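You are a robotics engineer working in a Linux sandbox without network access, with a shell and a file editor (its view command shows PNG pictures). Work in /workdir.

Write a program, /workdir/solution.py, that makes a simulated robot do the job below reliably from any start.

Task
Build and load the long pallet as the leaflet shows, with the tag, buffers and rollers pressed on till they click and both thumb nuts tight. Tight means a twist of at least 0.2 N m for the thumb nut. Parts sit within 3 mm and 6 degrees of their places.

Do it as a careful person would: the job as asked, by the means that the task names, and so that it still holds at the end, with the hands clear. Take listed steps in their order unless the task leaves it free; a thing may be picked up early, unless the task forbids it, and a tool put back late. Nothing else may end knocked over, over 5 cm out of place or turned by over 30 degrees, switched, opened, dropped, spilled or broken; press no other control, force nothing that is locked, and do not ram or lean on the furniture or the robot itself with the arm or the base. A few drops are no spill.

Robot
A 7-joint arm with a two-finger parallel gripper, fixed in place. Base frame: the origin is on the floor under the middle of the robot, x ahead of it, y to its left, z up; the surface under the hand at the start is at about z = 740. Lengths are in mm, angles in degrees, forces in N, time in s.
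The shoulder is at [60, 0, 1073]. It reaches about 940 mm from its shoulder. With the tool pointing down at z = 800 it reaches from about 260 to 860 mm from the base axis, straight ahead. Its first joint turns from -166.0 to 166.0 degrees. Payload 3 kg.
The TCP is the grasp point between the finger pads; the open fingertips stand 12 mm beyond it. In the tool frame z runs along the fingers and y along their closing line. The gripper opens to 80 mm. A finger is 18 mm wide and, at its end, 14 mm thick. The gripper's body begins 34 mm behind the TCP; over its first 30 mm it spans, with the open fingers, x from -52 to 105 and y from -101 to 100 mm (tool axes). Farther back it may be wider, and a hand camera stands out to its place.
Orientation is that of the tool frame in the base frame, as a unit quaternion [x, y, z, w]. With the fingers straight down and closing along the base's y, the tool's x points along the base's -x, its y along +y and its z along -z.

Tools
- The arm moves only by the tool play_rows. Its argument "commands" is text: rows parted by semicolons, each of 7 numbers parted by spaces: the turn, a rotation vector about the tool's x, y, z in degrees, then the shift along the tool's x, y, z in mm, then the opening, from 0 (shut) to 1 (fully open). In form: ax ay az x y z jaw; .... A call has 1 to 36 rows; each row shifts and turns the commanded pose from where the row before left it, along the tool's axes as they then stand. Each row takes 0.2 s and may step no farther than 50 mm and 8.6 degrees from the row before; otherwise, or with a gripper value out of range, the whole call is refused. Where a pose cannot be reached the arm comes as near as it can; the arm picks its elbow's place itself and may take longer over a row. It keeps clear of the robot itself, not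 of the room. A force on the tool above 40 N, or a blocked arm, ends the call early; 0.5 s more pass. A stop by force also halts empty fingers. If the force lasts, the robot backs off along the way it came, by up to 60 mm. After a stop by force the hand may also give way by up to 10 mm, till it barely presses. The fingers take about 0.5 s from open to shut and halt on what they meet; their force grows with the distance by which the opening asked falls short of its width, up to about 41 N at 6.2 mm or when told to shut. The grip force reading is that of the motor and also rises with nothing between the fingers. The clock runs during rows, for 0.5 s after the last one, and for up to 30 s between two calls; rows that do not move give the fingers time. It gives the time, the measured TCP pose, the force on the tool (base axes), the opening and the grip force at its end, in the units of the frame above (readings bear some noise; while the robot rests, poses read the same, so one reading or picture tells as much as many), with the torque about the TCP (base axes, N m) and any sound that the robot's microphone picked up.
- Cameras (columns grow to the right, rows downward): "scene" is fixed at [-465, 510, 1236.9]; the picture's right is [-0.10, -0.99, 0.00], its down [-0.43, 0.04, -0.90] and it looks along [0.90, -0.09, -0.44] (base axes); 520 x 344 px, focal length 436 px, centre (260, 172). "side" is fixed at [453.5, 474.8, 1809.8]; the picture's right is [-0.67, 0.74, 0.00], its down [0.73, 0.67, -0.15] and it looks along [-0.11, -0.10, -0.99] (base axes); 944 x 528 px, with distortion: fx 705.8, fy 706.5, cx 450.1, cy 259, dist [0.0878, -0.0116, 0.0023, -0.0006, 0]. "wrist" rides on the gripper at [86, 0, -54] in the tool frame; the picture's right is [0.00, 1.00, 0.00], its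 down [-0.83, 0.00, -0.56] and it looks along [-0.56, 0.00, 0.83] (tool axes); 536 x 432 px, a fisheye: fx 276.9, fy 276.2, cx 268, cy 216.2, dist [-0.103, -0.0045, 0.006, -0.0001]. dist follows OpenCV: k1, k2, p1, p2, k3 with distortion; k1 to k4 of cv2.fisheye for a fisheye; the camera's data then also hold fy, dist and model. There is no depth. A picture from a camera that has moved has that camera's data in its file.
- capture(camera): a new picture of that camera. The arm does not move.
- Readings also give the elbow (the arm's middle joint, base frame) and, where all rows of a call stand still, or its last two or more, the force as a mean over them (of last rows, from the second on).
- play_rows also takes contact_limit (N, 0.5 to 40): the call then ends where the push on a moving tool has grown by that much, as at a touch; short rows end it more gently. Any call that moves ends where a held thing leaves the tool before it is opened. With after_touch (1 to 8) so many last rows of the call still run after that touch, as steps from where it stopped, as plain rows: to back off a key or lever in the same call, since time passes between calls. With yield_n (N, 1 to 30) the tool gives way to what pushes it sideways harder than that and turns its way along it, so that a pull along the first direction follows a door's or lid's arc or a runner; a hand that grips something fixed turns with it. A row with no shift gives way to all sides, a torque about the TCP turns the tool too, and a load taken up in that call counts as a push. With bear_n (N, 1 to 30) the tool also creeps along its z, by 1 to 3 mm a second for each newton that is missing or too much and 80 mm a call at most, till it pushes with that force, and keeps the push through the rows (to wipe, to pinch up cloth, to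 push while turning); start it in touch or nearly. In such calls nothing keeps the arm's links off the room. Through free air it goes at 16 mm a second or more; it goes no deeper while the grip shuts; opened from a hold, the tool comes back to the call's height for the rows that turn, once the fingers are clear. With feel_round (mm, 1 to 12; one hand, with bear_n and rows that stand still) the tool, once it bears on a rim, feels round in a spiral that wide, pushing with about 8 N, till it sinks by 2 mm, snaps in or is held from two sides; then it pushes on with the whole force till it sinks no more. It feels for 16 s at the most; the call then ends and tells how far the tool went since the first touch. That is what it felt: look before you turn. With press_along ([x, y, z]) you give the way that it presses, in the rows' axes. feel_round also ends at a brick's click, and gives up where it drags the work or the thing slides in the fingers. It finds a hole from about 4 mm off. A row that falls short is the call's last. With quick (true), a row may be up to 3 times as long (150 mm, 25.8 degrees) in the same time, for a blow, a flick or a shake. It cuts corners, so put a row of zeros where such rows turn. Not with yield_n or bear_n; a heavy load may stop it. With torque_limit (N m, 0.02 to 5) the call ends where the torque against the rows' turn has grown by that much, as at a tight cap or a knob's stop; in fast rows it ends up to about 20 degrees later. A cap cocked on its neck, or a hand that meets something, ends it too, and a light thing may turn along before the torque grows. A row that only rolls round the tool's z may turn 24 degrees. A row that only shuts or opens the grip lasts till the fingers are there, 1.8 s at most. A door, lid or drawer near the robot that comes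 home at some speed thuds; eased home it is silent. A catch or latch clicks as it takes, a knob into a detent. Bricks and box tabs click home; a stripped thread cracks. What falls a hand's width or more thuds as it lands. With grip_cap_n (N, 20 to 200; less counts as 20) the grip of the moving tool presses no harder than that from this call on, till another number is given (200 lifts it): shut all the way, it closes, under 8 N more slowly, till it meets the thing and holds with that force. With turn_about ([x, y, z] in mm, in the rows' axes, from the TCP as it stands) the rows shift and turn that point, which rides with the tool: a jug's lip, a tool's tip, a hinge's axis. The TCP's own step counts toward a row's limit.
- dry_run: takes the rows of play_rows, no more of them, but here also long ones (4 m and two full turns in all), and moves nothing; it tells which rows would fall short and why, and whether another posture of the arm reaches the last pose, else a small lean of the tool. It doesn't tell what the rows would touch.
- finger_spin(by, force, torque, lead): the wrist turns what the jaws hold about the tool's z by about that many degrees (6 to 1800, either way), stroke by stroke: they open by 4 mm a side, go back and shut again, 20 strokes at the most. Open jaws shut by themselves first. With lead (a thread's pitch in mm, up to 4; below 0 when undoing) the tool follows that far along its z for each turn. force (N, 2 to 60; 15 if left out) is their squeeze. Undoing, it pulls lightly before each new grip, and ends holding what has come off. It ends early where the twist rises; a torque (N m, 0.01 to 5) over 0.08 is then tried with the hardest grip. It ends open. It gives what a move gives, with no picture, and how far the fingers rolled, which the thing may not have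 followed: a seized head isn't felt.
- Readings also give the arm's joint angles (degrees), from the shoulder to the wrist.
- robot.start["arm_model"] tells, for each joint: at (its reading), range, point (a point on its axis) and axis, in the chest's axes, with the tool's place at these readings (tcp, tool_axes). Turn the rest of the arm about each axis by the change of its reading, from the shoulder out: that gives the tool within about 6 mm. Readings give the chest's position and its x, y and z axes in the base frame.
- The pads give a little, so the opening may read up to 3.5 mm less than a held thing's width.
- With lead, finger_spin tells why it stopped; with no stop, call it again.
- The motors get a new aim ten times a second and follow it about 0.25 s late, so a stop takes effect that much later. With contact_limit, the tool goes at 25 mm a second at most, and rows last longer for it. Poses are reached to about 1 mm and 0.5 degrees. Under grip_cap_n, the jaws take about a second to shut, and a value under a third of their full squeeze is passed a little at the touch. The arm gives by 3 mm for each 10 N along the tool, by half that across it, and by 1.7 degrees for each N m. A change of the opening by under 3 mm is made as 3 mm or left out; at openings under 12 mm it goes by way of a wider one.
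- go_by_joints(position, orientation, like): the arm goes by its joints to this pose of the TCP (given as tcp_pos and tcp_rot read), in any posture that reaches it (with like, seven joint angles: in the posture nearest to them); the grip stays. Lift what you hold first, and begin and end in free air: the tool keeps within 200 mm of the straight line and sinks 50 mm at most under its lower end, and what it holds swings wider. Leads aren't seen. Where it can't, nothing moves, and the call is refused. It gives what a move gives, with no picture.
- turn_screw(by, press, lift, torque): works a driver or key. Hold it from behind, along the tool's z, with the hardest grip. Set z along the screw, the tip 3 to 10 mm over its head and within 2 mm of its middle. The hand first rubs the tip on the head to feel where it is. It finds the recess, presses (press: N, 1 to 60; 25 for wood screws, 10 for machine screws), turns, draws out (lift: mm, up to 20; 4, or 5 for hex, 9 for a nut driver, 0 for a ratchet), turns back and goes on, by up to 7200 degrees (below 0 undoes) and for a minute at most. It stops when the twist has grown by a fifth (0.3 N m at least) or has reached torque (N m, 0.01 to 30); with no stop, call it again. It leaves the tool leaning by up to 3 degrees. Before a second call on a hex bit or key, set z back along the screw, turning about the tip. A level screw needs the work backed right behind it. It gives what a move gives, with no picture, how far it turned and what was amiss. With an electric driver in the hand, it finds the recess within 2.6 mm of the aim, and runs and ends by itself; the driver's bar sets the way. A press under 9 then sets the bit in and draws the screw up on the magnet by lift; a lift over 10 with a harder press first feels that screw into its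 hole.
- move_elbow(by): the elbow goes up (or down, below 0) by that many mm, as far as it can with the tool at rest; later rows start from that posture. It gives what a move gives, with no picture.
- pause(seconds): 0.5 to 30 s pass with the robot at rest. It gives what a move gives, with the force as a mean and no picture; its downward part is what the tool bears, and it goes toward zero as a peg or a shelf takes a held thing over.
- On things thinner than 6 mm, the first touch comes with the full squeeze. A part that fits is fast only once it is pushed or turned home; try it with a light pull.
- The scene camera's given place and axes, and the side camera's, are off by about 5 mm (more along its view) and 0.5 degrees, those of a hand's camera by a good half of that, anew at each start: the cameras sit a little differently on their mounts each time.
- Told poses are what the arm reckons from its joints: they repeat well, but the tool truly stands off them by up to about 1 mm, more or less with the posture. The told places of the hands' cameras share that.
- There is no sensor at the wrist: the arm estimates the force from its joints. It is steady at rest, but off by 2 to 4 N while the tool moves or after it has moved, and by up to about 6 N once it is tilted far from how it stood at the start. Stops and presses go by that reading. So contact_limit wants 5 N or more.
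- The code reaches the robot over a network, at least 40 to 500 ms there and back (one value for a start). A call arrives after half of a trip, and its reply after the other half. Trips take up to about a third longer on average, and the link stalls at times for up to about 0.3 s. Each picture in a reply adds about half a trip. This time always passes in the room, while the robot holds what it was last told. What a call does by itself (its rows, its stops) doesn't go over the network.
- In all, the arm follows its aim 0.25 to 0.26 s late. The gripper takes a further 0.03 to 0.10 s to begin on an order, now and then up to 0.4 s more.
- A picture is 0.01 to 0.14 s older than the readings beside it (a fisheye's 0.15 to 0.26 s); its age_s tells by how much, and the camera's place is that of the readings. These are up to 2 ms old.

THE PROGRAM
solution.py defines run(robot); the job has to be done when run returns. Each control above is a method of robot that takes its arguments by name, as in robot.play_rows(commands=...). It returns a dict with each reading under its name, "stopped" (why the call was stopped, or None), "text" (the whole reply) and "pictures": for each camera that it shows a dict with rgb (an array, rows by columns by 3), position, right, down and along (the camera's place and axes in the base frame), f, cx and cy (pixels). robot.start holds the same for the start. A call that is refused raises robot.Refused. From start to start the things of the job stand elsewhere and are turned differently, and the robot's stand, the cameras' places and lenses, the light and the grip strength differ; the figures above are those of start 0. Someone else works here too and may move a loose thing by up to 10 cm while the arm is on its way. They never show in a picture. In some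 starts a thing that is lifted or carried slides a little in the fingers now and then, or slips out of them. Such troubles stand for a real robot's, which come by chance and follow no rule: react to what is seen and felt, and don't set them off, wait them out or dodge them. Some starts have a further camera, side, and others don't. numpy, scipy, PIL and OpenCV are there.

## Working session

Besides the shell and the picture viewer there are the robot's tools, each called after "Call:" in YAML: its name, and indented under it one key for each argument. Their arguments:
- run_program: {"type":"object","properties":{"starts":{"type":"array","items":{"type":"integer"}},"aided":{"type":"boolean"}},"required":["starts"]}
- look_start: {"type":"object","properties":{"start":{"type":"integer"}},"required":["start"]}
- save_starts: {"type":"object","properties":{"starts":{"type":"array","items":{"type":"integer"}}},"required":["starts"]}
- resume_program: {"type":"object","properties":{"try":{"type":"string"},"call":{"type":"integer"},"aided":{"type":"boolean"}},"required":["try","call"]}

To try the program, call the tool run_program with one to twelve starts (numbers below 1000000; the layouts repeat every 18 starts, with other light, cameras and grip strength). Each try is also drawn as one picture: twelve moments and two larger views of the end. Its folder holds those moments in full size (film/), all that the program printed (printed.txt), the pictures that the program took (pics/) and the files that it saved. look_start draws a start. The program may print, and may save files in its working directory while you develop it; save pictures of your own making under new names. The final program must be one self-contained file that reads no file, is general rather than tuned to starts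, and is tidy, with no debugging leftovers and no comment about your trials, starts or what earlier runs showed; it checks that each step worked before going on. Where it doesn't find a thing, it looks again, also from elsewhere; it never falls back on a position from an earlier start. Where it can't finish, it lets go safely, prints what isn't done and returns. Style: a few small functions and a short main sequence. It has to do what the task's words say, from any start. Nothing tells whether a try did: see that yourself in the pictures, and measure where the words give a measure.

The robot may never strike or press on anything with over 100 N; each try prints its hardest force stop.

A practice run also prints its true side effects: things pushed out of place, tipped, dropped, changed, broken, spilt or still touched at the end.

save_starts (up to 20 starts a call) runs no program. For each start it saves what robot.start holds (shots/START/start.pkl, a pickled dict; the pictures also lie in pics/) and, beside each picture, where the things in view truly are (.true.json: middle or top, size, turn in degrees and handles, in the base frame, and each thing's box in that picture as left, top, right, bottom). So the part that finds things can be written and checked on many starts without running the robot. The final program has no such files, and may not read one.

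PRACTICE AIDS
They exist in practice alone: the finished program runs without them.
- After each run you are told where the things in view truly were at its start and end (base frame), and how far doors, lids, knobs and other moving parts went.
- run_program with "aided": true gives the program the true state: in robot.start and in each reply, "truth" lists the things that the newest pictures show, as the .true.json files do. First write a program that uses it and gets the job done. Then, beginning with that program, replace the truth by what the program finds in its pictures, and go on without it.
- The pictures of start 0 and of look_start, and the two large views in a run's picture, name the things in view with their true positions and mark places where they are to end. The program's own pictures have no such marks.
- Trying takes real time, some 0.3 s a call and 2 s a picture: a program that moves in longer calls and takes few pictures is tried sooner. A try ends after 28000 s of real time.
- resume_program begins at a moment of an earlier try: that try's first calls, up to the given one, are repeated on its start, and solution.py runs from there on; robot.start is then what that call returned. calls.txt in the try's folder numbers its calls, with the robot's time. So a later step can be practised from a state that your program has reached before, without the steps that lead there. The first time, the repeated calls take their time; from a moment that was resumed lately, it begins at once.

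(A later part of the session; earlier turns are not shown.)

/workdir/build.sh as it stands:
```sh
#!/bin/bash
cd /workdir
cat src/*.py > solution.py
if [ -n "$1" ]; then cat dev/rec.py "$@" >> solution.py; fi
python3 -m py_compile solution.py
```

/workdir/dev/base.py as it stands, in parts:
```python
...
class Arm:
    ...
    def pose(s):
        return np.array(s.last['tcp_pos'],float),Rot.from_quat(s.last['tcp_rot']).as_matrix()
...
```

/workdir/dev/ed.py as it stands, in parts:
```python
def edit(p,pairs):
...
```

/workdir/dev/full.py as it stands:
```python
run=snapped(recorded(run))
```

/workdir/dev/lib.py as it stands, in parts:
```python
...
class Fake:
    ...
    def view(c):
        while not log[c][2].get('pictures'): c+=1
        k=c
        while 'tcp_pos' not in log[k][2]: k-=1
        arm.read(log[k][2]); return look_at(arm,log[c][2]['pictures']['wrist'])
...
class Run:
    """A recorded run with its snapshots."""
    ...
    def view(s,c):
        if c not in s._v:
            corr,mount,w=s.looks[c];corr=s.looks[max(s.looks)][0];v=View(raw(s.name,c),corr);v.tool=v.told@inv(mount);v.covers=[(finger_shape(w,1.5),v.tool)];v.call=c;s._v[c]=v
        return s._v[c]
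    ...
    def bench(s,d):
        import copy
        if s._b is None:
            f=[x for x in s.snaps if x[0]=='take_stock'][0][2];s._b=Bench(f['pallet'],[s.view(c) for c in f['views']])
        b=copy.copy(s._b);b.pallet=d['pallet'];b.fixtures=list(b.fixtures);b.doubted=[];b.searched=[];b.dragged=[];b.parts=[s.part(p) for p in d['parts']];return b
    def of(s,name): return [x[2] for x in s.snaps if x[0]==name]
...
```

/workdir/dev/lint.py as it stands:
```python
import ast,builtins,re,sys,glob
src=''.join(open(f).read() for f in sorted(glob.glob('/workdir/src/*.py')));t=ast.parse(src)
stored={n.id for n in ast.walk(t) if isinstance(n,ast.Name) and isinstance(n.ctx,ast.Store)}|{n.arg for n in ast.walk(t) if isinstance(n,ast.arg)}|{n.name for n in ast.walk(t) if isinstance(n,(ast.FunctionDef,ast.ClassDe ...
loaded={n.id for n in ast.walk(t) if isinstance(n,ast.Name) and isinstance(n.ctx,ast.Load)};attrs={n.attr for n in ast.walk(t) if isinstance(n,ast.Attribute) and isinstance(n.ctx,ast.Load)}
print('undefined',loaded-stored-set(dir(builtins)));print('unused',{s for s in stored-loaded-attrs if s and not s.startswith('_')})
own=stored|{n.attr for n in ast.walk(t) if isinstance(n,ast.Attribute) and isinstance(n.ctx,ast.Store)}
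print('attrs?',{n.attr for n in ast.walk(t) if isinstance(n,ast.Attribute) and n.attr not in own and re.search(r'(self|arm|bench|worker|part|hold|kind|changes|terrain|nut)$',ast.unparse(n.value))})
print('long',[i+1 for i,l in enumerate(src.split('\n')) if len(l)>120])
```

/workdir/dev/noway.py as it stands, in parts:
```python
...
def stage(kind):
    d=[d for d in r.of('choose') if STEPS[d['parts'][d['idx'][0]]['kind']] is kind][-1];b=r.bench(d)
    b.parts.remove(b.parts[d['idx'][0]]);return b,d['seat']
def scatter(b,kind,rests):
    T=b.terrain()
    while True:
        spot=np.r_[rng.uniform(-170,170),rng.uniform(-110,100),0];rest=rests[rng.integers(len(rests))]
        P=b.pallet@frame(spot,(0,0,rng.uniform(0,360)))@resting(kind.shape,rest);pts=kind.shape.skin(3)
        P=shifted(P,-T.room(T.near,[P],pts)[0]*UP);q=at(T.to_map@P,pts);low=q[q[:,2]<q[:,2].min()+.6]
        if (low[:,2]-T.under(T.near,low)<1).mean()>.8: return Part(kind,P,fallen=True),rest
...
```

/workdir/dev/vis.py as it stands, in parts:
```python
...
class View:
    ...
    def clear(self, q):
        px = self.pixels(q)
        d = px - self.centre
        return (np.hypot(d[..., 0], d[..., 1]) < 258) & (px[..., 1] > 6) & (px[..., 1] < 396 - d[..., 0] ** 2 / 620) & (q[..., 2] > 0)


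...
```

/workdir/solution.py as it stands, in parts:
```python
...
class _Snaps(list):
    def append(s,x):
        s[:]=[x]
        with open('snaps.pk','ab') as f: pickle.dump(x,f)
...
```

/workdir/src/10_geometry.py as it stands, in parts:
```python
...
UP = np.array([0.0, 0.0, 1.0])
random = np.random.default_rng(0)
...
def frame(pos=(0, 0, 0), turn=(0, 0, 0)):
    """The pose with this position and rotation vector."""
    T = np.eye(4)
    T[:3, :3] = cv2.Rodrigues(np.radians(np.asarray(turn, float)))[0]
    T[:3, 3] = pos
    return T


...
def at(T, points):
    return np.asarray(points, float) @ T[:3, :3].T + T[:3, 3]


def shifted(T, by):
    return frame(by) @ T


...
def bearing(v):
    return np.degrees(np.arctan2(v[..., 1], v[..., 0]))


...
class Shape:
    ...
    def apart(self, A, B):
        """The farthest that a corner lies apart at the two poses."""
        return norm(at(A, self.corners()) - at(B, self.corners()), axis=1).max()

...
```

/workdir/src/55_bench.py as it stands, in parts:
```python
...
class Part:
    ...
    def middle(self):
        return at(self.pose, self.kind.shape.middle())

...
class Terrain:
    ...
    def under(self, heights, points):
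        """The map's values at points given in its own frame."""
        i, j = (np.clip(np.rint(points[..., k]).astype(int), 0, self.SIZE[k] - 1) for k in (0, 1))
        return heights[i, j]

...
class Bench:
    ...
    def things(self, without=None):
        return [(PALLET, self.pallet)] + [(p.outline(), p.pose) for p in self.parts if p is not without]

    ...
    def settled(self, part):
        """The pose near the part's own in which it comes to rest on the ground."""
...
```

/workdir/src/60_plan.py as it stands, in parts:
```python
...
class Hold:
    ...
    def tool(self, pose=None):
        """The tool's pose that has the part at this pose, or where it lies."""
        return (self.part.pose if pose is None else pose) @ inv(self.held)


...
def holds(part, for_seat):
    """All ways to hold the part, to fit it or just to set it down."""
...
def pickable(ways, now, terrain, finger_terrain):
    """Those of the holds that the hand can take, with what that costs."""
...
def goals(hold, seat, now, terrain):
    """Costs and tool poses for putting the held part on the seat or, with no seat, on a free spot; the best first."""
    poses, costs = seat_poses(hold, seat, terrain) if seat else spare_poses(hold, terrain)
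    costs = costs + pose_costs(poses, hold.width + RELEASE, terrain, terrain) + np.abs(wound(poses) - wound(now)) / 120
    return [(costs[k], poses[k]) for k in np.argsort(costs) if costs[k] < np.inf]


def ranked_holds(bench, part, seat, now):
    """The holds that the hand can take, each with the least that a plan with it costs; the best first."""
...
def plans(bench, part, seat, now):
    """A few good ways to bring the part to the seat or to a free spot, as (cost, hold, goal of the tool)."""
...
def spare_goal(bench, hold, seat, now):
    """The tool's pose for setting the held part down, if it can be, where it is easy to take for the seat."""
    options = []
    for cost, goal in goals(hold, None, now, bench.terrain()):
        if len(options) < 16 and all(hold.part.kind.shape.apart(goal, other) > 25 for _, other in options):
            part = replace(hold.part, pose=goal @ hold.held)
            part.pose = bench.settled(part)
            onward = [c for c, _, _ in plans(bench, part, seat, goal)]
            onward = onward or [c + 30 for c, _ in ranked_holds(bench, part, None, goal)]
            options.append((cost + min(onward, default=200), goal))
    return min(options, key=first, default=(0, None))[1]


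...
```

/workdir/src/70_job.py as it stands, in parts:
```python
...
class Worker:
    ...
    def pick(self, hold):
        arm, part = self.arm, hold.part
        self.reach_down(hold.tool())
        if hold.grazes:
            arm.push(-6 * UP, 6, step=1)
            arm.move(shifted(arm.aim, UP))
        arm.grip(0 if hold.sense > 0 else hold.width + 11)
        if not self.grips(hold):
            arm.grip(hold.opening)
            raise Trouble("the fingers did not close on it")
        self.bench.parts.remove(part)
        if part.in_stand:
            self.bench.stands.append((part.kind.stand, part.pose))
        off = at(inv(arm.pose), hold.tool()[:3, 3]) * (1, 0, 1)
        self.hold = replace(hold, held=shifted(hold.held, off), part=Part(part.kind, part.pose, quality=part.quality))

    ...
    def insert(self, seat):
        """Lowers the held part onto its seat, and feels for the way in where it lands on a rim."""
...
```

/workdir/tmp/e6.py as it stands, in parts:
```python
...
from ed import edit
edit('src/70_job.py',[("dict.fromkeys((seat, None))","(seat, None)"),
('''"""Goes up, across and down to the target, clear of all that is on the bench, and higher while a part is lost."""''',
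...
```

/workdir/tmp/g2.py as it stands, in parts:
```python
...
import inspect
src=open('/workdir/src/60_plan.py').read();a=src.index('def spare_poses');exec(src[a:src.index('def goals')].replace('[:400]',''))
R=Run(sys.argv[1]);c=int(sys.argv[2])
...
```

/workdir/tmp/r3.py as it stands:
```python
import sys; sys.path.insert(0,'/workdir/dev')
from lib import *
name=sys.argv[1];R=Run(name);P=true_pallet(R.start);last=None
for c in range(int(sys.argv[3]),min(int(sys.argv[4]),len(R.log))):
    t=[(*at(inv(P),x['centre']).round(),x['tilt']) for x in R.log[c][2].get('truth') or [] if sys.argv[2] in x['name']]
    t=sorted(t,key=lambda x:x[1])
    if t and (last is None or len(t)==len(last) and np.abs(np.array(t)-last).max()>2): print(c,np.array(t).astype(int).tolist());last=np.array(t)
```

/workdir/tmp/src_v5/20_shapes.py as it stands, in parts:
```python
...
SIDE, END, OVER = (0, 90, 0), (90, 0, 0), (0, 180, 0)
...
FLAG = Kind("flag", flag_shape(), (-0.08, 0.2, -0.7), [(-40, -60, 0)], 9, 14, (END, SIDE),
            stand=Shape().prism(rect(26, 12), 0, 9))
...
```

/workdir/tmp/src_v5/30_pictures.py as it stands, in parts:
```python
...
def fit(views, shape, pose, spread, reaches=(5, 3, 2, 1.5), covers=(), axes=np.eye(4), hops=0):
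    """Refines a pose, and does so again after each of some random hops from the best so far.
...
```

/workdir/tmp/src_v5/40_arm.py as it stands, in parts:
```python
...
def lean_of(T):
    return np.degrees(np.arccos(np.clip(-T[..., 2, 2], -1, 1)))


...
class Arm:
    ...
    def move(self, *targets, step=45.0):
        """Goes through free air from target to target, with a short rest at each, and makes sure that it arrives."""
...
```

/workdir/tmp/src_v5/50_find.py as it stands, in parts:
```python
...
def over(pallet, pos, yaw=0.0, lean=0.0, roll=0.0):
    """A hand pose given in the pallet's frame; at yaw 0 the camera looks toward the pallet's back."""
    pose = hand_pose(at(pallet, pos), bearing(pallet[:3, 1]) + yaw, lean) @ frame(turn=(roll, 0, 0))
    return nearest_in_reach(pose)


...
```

```bash
cd /workdir; python3 tmp/r3.py 023_start135 flag 100 300; cat > tmp/g3.py <<'EOF'
import sys; sys.path.insert(0,'/workdir/dev')
from lib import *
for name in sys.argv[1:]:
  for dd in sorted(glob.glob('/workdir/runs/%s*'%name)):
    R=Run(os.path.basename(dd));out=[]
    for d in R.of('review')[:6]:
        b=R.bench(d);cs=[c for c in sorted(R.looks) if d['views'][-1]<c<=d['after']];views=[R.view(c) for c in cs];s=''
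        for part in [p for p in b.parts if p.seat and p.kind.stand]:
            terrain, covers = b.terrain(without=part), b.things(without=part)
            if terrain.under(terrain.wide, part.seat[:2] - terrain.CORNER) < 10:
                _, q = fit(views, part.kind.shape, part.pose, (0.5, 0.5, 0.7, 1, 1, 0.5), (3, 2, 1.5), covers)
                _, q2 = fit(views, part.kind.shape, part.pose, (1, 1, 0.7, 4, 4, 3), (5, 3, 2, 1.5), covers)
                s+=' %s%d/%d'%(part.kind.name[0],q*100,q2*100)
        if s: out.append('#%d'%d['after']+s)
        R._v.clear()
    print(R.start,' | '.join(out))
EOF
python3 tmp/g3.py 023 022 2>&1 | cut -c1-400
```

```text
100 [[-40, -60, 20, 0]]
112 [[-41, -63, 21, 10]]
200 [[-41, -61, 20, 0]]
280 [[-41, -62, 42, 2]]
282 [[-41, -62, 33, 2]]
286 [[-40, -61, 20, 2]]
130 #136 f14/14 d64/64 d60/60 | #179 d64/64 d65/65
131 #137 f13/13 d63/63 d64/64 | #166 d66/67 d67/66 | #211 d64/64 d63/63 | #323 d64/65 f65/65 | #368 d64/65 f64/64
132 #153 f66/66 d66/67 d16/24 | #182 f66/66 d67/68
133 #119 f11/14 d58/58 d60/60 | #148 d64/64 d62/62 | #241 d57/57 d55/58 f60/60
134 #131 f14/16 d65/65 d61/61 | #160 d63/63 d62/62
135 #141 f24/28 d10/11 d58/58 | #170 d59/60 | #239 d56/56 | #374 d59/59 f55/55
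113 #477 f56/56 d64/64 d62/62 | #640 f62/62 | #682 f62/62
114 #354 f64/64 | #400 f59/59 | #444 f59/59 | #541 f66/66
115 
116 #438 f67/68 d5/9 d72/72 | #482 f63/63 d70/69 | #584 f61/61
117 #561 f63/63
118 #417 f53/53 | #514 f62/62 d7/7 d65/66 | #573 f54/55 d62/63 d16/18 | #700 f59/59 d10/13
119 #384 f60/60 d62/63 d61/61 | #448 f64/64 d68/68 | #612 f63/63
120 #266 f63/63 | #356 f64/64 d64/65 d62/62
121 #361 f67/67 d70/70 | #497 f66/67 | #591 f62/63
127 
129 #197 d66/66 | #265 d69/69 | #329 d64/64
```

```bash
cd /workdir; cat > tmp/e1.py <<'EOF'
import sys; sys.path.insert(0,'/workdir/dev')
from ed import edit
edit('src/60_plan.py',[
('''    options = []
    for cost, goal in goals(hold, None, now, bench.terrain()):
        if len(options) < 16 and all(hold.part.kind.shape.apart(goal, other) > 25 for _, other in options):
            part = replace(hold.part, pose=goal @ hold.held)
            part.pose = bench.settled(part)
            onward = [c for c, _, _ in plans(bench, part, seat, goal)]
            onward = onward or [c + 30 for c, _ in ranked_holds(bench, part, None, goal)]
''','''    kind, options, found = hold.part.kind, [], False
    for cost, goal in goals(hold, None, now, bench.terrain()):
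        differs = len(options) < 16 and all(kind.shape.apart(goal, other) > 25 for _, other in options)
        if differs or (kind.stand and not found):
            part = replace(hold.part, pose=goal @ hold.held)
            part.pose = bench.settled(part)
            onward = [c for c, _, _ in plans(bench, part, seat, goal)]
            found = found or bool(onward)
            onward = onward or [c + 50 + 5 * random.random() for c, _ in ranked_holds(bench, part, None, goal)[:1]]
''')])
edit('src/70_job.py',[("arm.move(shifted(arm.aim, UP))","arm.move(shifted(arm.aim, (arm.pose[2, 3] - arm.aim[2, 3] + 1) * UP))")])
EOF
python3 tmp/e1.py; grep -n -B6 -A6 '40 N\|above 40\|4[0-9] N' runs/023_start132/notes.txt | cut -c1-200 | head -40; grep -n 'F \[[^]]*[2-9][0-9]\.[0-9]' runs/023_start132/notes.txt | cut -c1-200 | head
```

```text
296-examined [ 2.79  2.19 -0.1 ] tilt 89
297- #237 dry_ 5  t None None F None w None  {'every row is in reach': ''}
298-plan dowel (-62, -29, -10) cost 11.6 lean 54 wound 116 open 22 at [  41.1 -116.1  -13.2] tilt 89
299- #238 play 2  t 478.3 [310.0, 451.7, 785.6] F [-0.1, 0.3, 0.3] w 21.7  
300- #239 play 2  t 479.6 [310.5, 450.5, 785.8] F [0.0, 0.9, -0.4] w 21.7  
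301- #240 play 5 contact_limit=8 t 481.4 [309.7, 450.6, 763.3] F [1.6, -1.2, 0.3] w 21.7  
302: #241 play 6 contact_limit=6 t 482.9 [309.8, 451.0, 762.4] F [1.5, -1.2, 0.4] w 21.7 row 3: passed its limit at 40 N 
303- #242 play 2  t 484.1 [309.5, 449.9, 763.4] F [1.8, -0.6, -0.1] w 21.7  
304- #243 play 2  t 485.5 [310.0, 450.8, 763.4] F [2.2, -1.1, 0.2] w 6.7  
305- #244 play 20  t 490.4 [318.6, 601.5, 809.9] F [-0.6, -0.1, 0.0] w 6.7  
306- #245 capture
307-sight pallet [0.39 0.35 0.2 ]
308- #246 play 2  t 492.2 [318.4, 601.6, 802.5] F [-0.3, 0.1, 0.7] w 6.7  
```

```bash
cd /workdir; cat > tmp/g4.py <<'EOF'
import sys; sys.path.insert(0,'/workdir/dev')
from lib import *
for name,c in (('023_start134',183),('023_start130',208),('023_start133',170),('023_start132',202)):
    R=Run(name)
    d=[x[2] for x in R.snaps if x[0]=='choose' and x[1]>=c][1]
    b=R.bench(d);part=b.parts[d['idx'][0]];seat=d['seat'];now=d['now']
    _,hold,_=min(plans(b,part,None,now),key=first)
    b.parts.remove(part);t0=time.time()
    goal=spare_goal(b,hold,seat,now);p=replace(hold.part,pose=goal@hold.held);p.pose=b.settled(p)
    print(name,part.kind.name,at(inv(b.pallet),p.middle()).round(),int(bearing((inv(b.pallet)@p.pose)[:3,2])),sorted(round(c) for c,_,_ in plans(b,p,seat,goal)),time.time()-t0)
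    for k in range(6):
        q=replace(p,pose=frame(p.middle()+random.normal(0,1.5,3)*(1,1,0),(0,0,random.normal(0,3)))@frame(-p.middle())@p.pose);print(len(plans(b,q,seat,goal)),end=' ')
    print()
EOF
python3 tmp/g4.py; cat dev/noway.py | head -40
```

```text
023_start134 flag [ -60. -120.   -8.] -119 [20, 20] 10.296408891677856
2 0 2 2 2 2 
023_start130 flag [ 200. -105.   -8.] -90 [22] 29.480759143829346
0 0 1 0 1 1 
023_start133 flag [  20. -120.   -8.] -90 [20, 21] 3.11405873298645
2 2 2 2 2 2 
023_start132 dowel [  40. -120.  -13.] 90 [20, 23, 25, 33] 3.8197219371795654
4 4 4 4 4 4 
import sys; sys.path.insert(0,'/workdir/dev')
from lib import *
r=Run(os.environ.get('RUN','018_start71'));N=int(sys.argv[1]);rng=np.random.default_rng(int(os.environ.get('SEED',1)))
def stage(kind):
    d=[d for d in r.of('choose') if STEPS[d['parts'][d['idx'][0]]['kind']] is kind][-1];b=r.bench(d)
    b.parts.remove(b.parts[d['idx'][0]]);return b,d['seat']
def scatter(b,kind,rests):
    T=b.terrain()
    while True:
        spot=np.r_[rng.uniform(-170,170),rng.uniform(-110,100),0];rest=rests[rng.integers(len(rests))]
        P=b.pallet@frame(spot,(0,0,rng.uniform(0,360)))@resting(kind.shape,rest);pts=kind.shape.skin(3)
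        P=shifted(P,-T.room(T.near,[P],pts)[0]*UP);q=at(T.to_map@P,pts);low=q[q[:,2]<q[:,2].min()+.6]
        if (low[:,2]-T.under(T.near,low)<1).mean()>.8: return Part(kind,P,fallen=True),rest
def chain(b,p,seat,verbose=False):
    now=over(b.pallet,(0,0,100));s=''
    for rep in range(5):
        b.parts.append(p);P=plans(b,p,seat,now)
        if P: b.parts.remove(p);return s+'S%.0f'%min(map(first,P)),True
        P=plans(b,p,None,now);b.parts.remove(p)
        if not P: return s+'NOWAY',False
        c,h,g=min(P,key=first);g=spare_goal(b,h,seat,h.tool())
        if g is None: return s+'NOSPOT',False
        q=Part(p.kind,g@h.held);up=q.pose[2,:3]
        if p.kind.is_round and abs(up[2])<.707: d=up*(1,1,0)
        else: d=np.eye(3)[abs(up).argmax()]*np.sign(up[abs(up).argmax()])
        w=q.pose[:3,:3]@d;ax=np.cross(w,UP);q.pose=frame(q.middle(),ax/(norm(ax)+1e-9)*angle_between(w,UP))@frame(-q.middle())@q.pose
        q.pose=b.settled(q);s+='M%d(%.0f,l%d/%d)'%(q.tilt(),c,lean_of(h.tool()),lean_of(g));p=q
    return s+'LOOP',False
if __name__=='__main__':
  for k in sys.argv[2:]:
    kind=STEPS[int(k)];b,seat=stage(kind);t=time.time();out=[]
    rests=[(0,0,0),SIDE,END,OVER] if not kind.stand else [SIDE,END] if kind is DOWEL else [END]
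    if kind in (BLOCK,BLUE): rests=[(0,0,0),OVER,END]
    for i in range(N):
        p,rest=scatter(b,kind,rests);s,ok=chain(b,p,seat);out.append(ok)
        if not ok or i<3: print('  ',kind.name,at(inv(b.pallet),p.middle()).round(),rest,s,flush=True)
    print(kind.name,sum(out),'/',N,'%.0fs'%(time.time()-t),flush=True)
```

```bash
cd /workdir; (RUN=023_start134 timeout 550 python3 dev/noway.py 14 3 4 > tmp/n1.txt 2>&1 &  RUN=023_start133 SEED=5 timeout 550 python3 dev/noway.py 14 3 4 > tmp/n2.txt 2>&1; wait); cat tmp/n1.txt tmp/n2.txt | cut -c1-160
```

```text
   flag [153. -45. -15.] (90, 0, 0) NOWAY
   flag [-58.  56.   3.] (90, 0, 0) S39
   flag [-75.  -8.   3.] (90, 0, 0) M90(5,l0/0)S25
   flag [  5. -86. -15.] (90, 0, 0) NOWAY
   flag [94. 19.  3.] (90, 0, 0) NOWAY
   flag [-157.    1.  -15.] (90, 0, 0) NOWAY
   flag [-105.  -93.  -15.] (90, 0, 0) NOWAY
   flag [-97.  24.   3.] (90, 0, 0) NOWAY
   flag [-162.   31.  -15.] (90, 0, 0) NOWAY
flag 7 / 14 13s
   dowel [-114.  -31.    4.] (90, 0, 0) M89(5,l0/0)S31
   dowel [-109.  -27.    4.] (0, 90, 0) M89(3,l0/0)S31
   dowel [-81. -22.   4.] (90, 0, 0) M89(1,l0/0)S29
dowel 14 / 14 108s
   flag [-73. -99. -15.] (90, 0, 0) S46
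   flag [ -31. -100.  -15.] (90, 0, 0) S30
   flag [170.  27. -15.] (90, 0, 0) S35
   flag [ 63. -13.   3.] (90, 0, 0) NOWAY
   flag [ 48. -88. -15.] (90, 0, 0) NOWAY
   flag [-41.  40.   3.] (90, 0, 0) NOWAY
   flag [ -7.  91. -15.] (90, 0, 0) NOWAY
   flag [ 45.  86. -15.] (90, 0, 0) NOWAY
flag 9 / 14 6s
   dowel [-169.  -69.  -13.] (0, 90, 0) M89(1,l5/5)S26
   dowel [146.  77. -13.] (0, 90, 0) NOWAY
   dowel [100. -26.   4.] (90, 0, 0) M89(4,l0/0)S22
   dowel [150. -31. -13.] (90, 0, 0) NOWAY
dowel 12 / 14 48s
```

```bash
cd /workdir; cat > tmp/g5.py <<'EOF'
import sys,os; sys.path.insert(0,'/workdir/dev'); sys.argv=['x','14']
from noway import *
b,seat=stage(FLAG);now=over(b.pallet,(0,0,100))
for i in range(14):
    p,rest=scatter(b,FLAG,[END]);b.parts.append(p)
    ways=list(holds(p,False));pk=pickable(ways,now,b.terrain(),b.terrain(without=p));rk=ranked_holds(b,p,None,now)
    print(at(inv(b.pallet),p.middle()).round(),int(bearing((inv(b.pallet)@p.pose)[:3,2])),len(ways),len(pk),len(rk),len(plans(b,p,None,now)),len(plans(b,p,seat,now)),sorted({(int(h.width),int(lean_of(h.tool()))) for h in ways})[:8])
    b.parts.remove(p)
EOF
RUN=023_start134 python3 tmp/g5.py
```

```text
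[153. -45. -15.] 62 48 0 0 0 0 [(19, 0), (19, 4), (19, 5), (19, 9), (19, 10), (19, 14), (19, 15), (19, 19)]
[-58.  56.   3.] 19 48 0 0 0 2 [(19, 0), (19, 4), (19, 5), (19, 9), (19, 10), (19, 14), (19, 15), (19, 19)]
[-75.  -8.   3.] -96 48 41 41 6 0 [(19, 0), (19, 4), (19, 5), (19, 9), (19, 10), (19, 14), (19, 15), (19, 19)]
[  5. -86. -15.] 134 48 0 0 0 0 [(19, 0), (19, 4), (19, 5), (19, 9), (19, 10), (19, 14), (19, 15), (19, 19)]
[94. 19.  3.] -119 48 0 0 0 0 [(19, 0), (19, 4), (19, 5), (19, 9), (19, 10), (19, 14), (19, 15), (19, 19)]
[-157.    1.  -15.] 75 48 0 0 0 0 [(19, 0), (19, 4), (19, 5), (19, 9), (19, 10), (19, 14), (19, 15), (19, 19)]
[ 32. -55.   2.] -147 48 41 41 6 4 [(19, 0), (19, 4), (19, 5), (19, 9), (19, 10), (19, 14), (19, 15), (19, 19)]
[ 3. -3.  3.] -178 48 35 35 6 1 [(19, 0), (19, 4), (19, 5), (19, 9), (19, 10), (19, 14), (19, 15), (19, 19)]
[-105.  -93.  -15.] -142 48 0 0 0 0 [(19, 0), (19, 4), (19, 5), (19, 9), (19, 10), (19, 14), (19, 15), (19, 19)]
[ -77. -109.  -15.] 142 48 13 13 6 0 [(19, 0), (19, 4), (19, 5), (19, 9), (19, 10), (19, 14), (19, 15), (19, 19)]
[-97.  24.   3.] -160 48 0 0 0 0 [(19, 0), (19, 4), (19, 5), (19, 9), (19, 10), (19, 14), (19, 15), (19, 19)]
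[158. -78. -15.] 83 48 30 30 6 0 [(19, 0), (19, 4), (19, 5), (19, 9), (19, 10), (19, 14), (19, 15), (19, 19)]
[-162.   31.  -15.] -119 48 0 0 0 0 [(19, 0), (19, 4), (19, 5), (19, 9), (19, 10), (19, 14), (19, 15), (19, 19)]
[113. -97. -15.] -152 48 32 32 6 2 [(19, 0), (19, 4), (19, 5), (19, 9), (19, 10), (19, 14), (19, 15), (19, 19)]
```

```bash
cd /workdir; ./build.sh && python3 dev/lint.py; cp -r src tmp/src_v6; ./build.sh dev/snap.py dev/trace.py dev/full.py
df -h /workdir | tail -1; du -sh runs
```

```text
undefined set()
unused {'run'}
attrs? set()
long []
/dev/vda        252G  8.7G   73G  11% /
7.1G	runs
```

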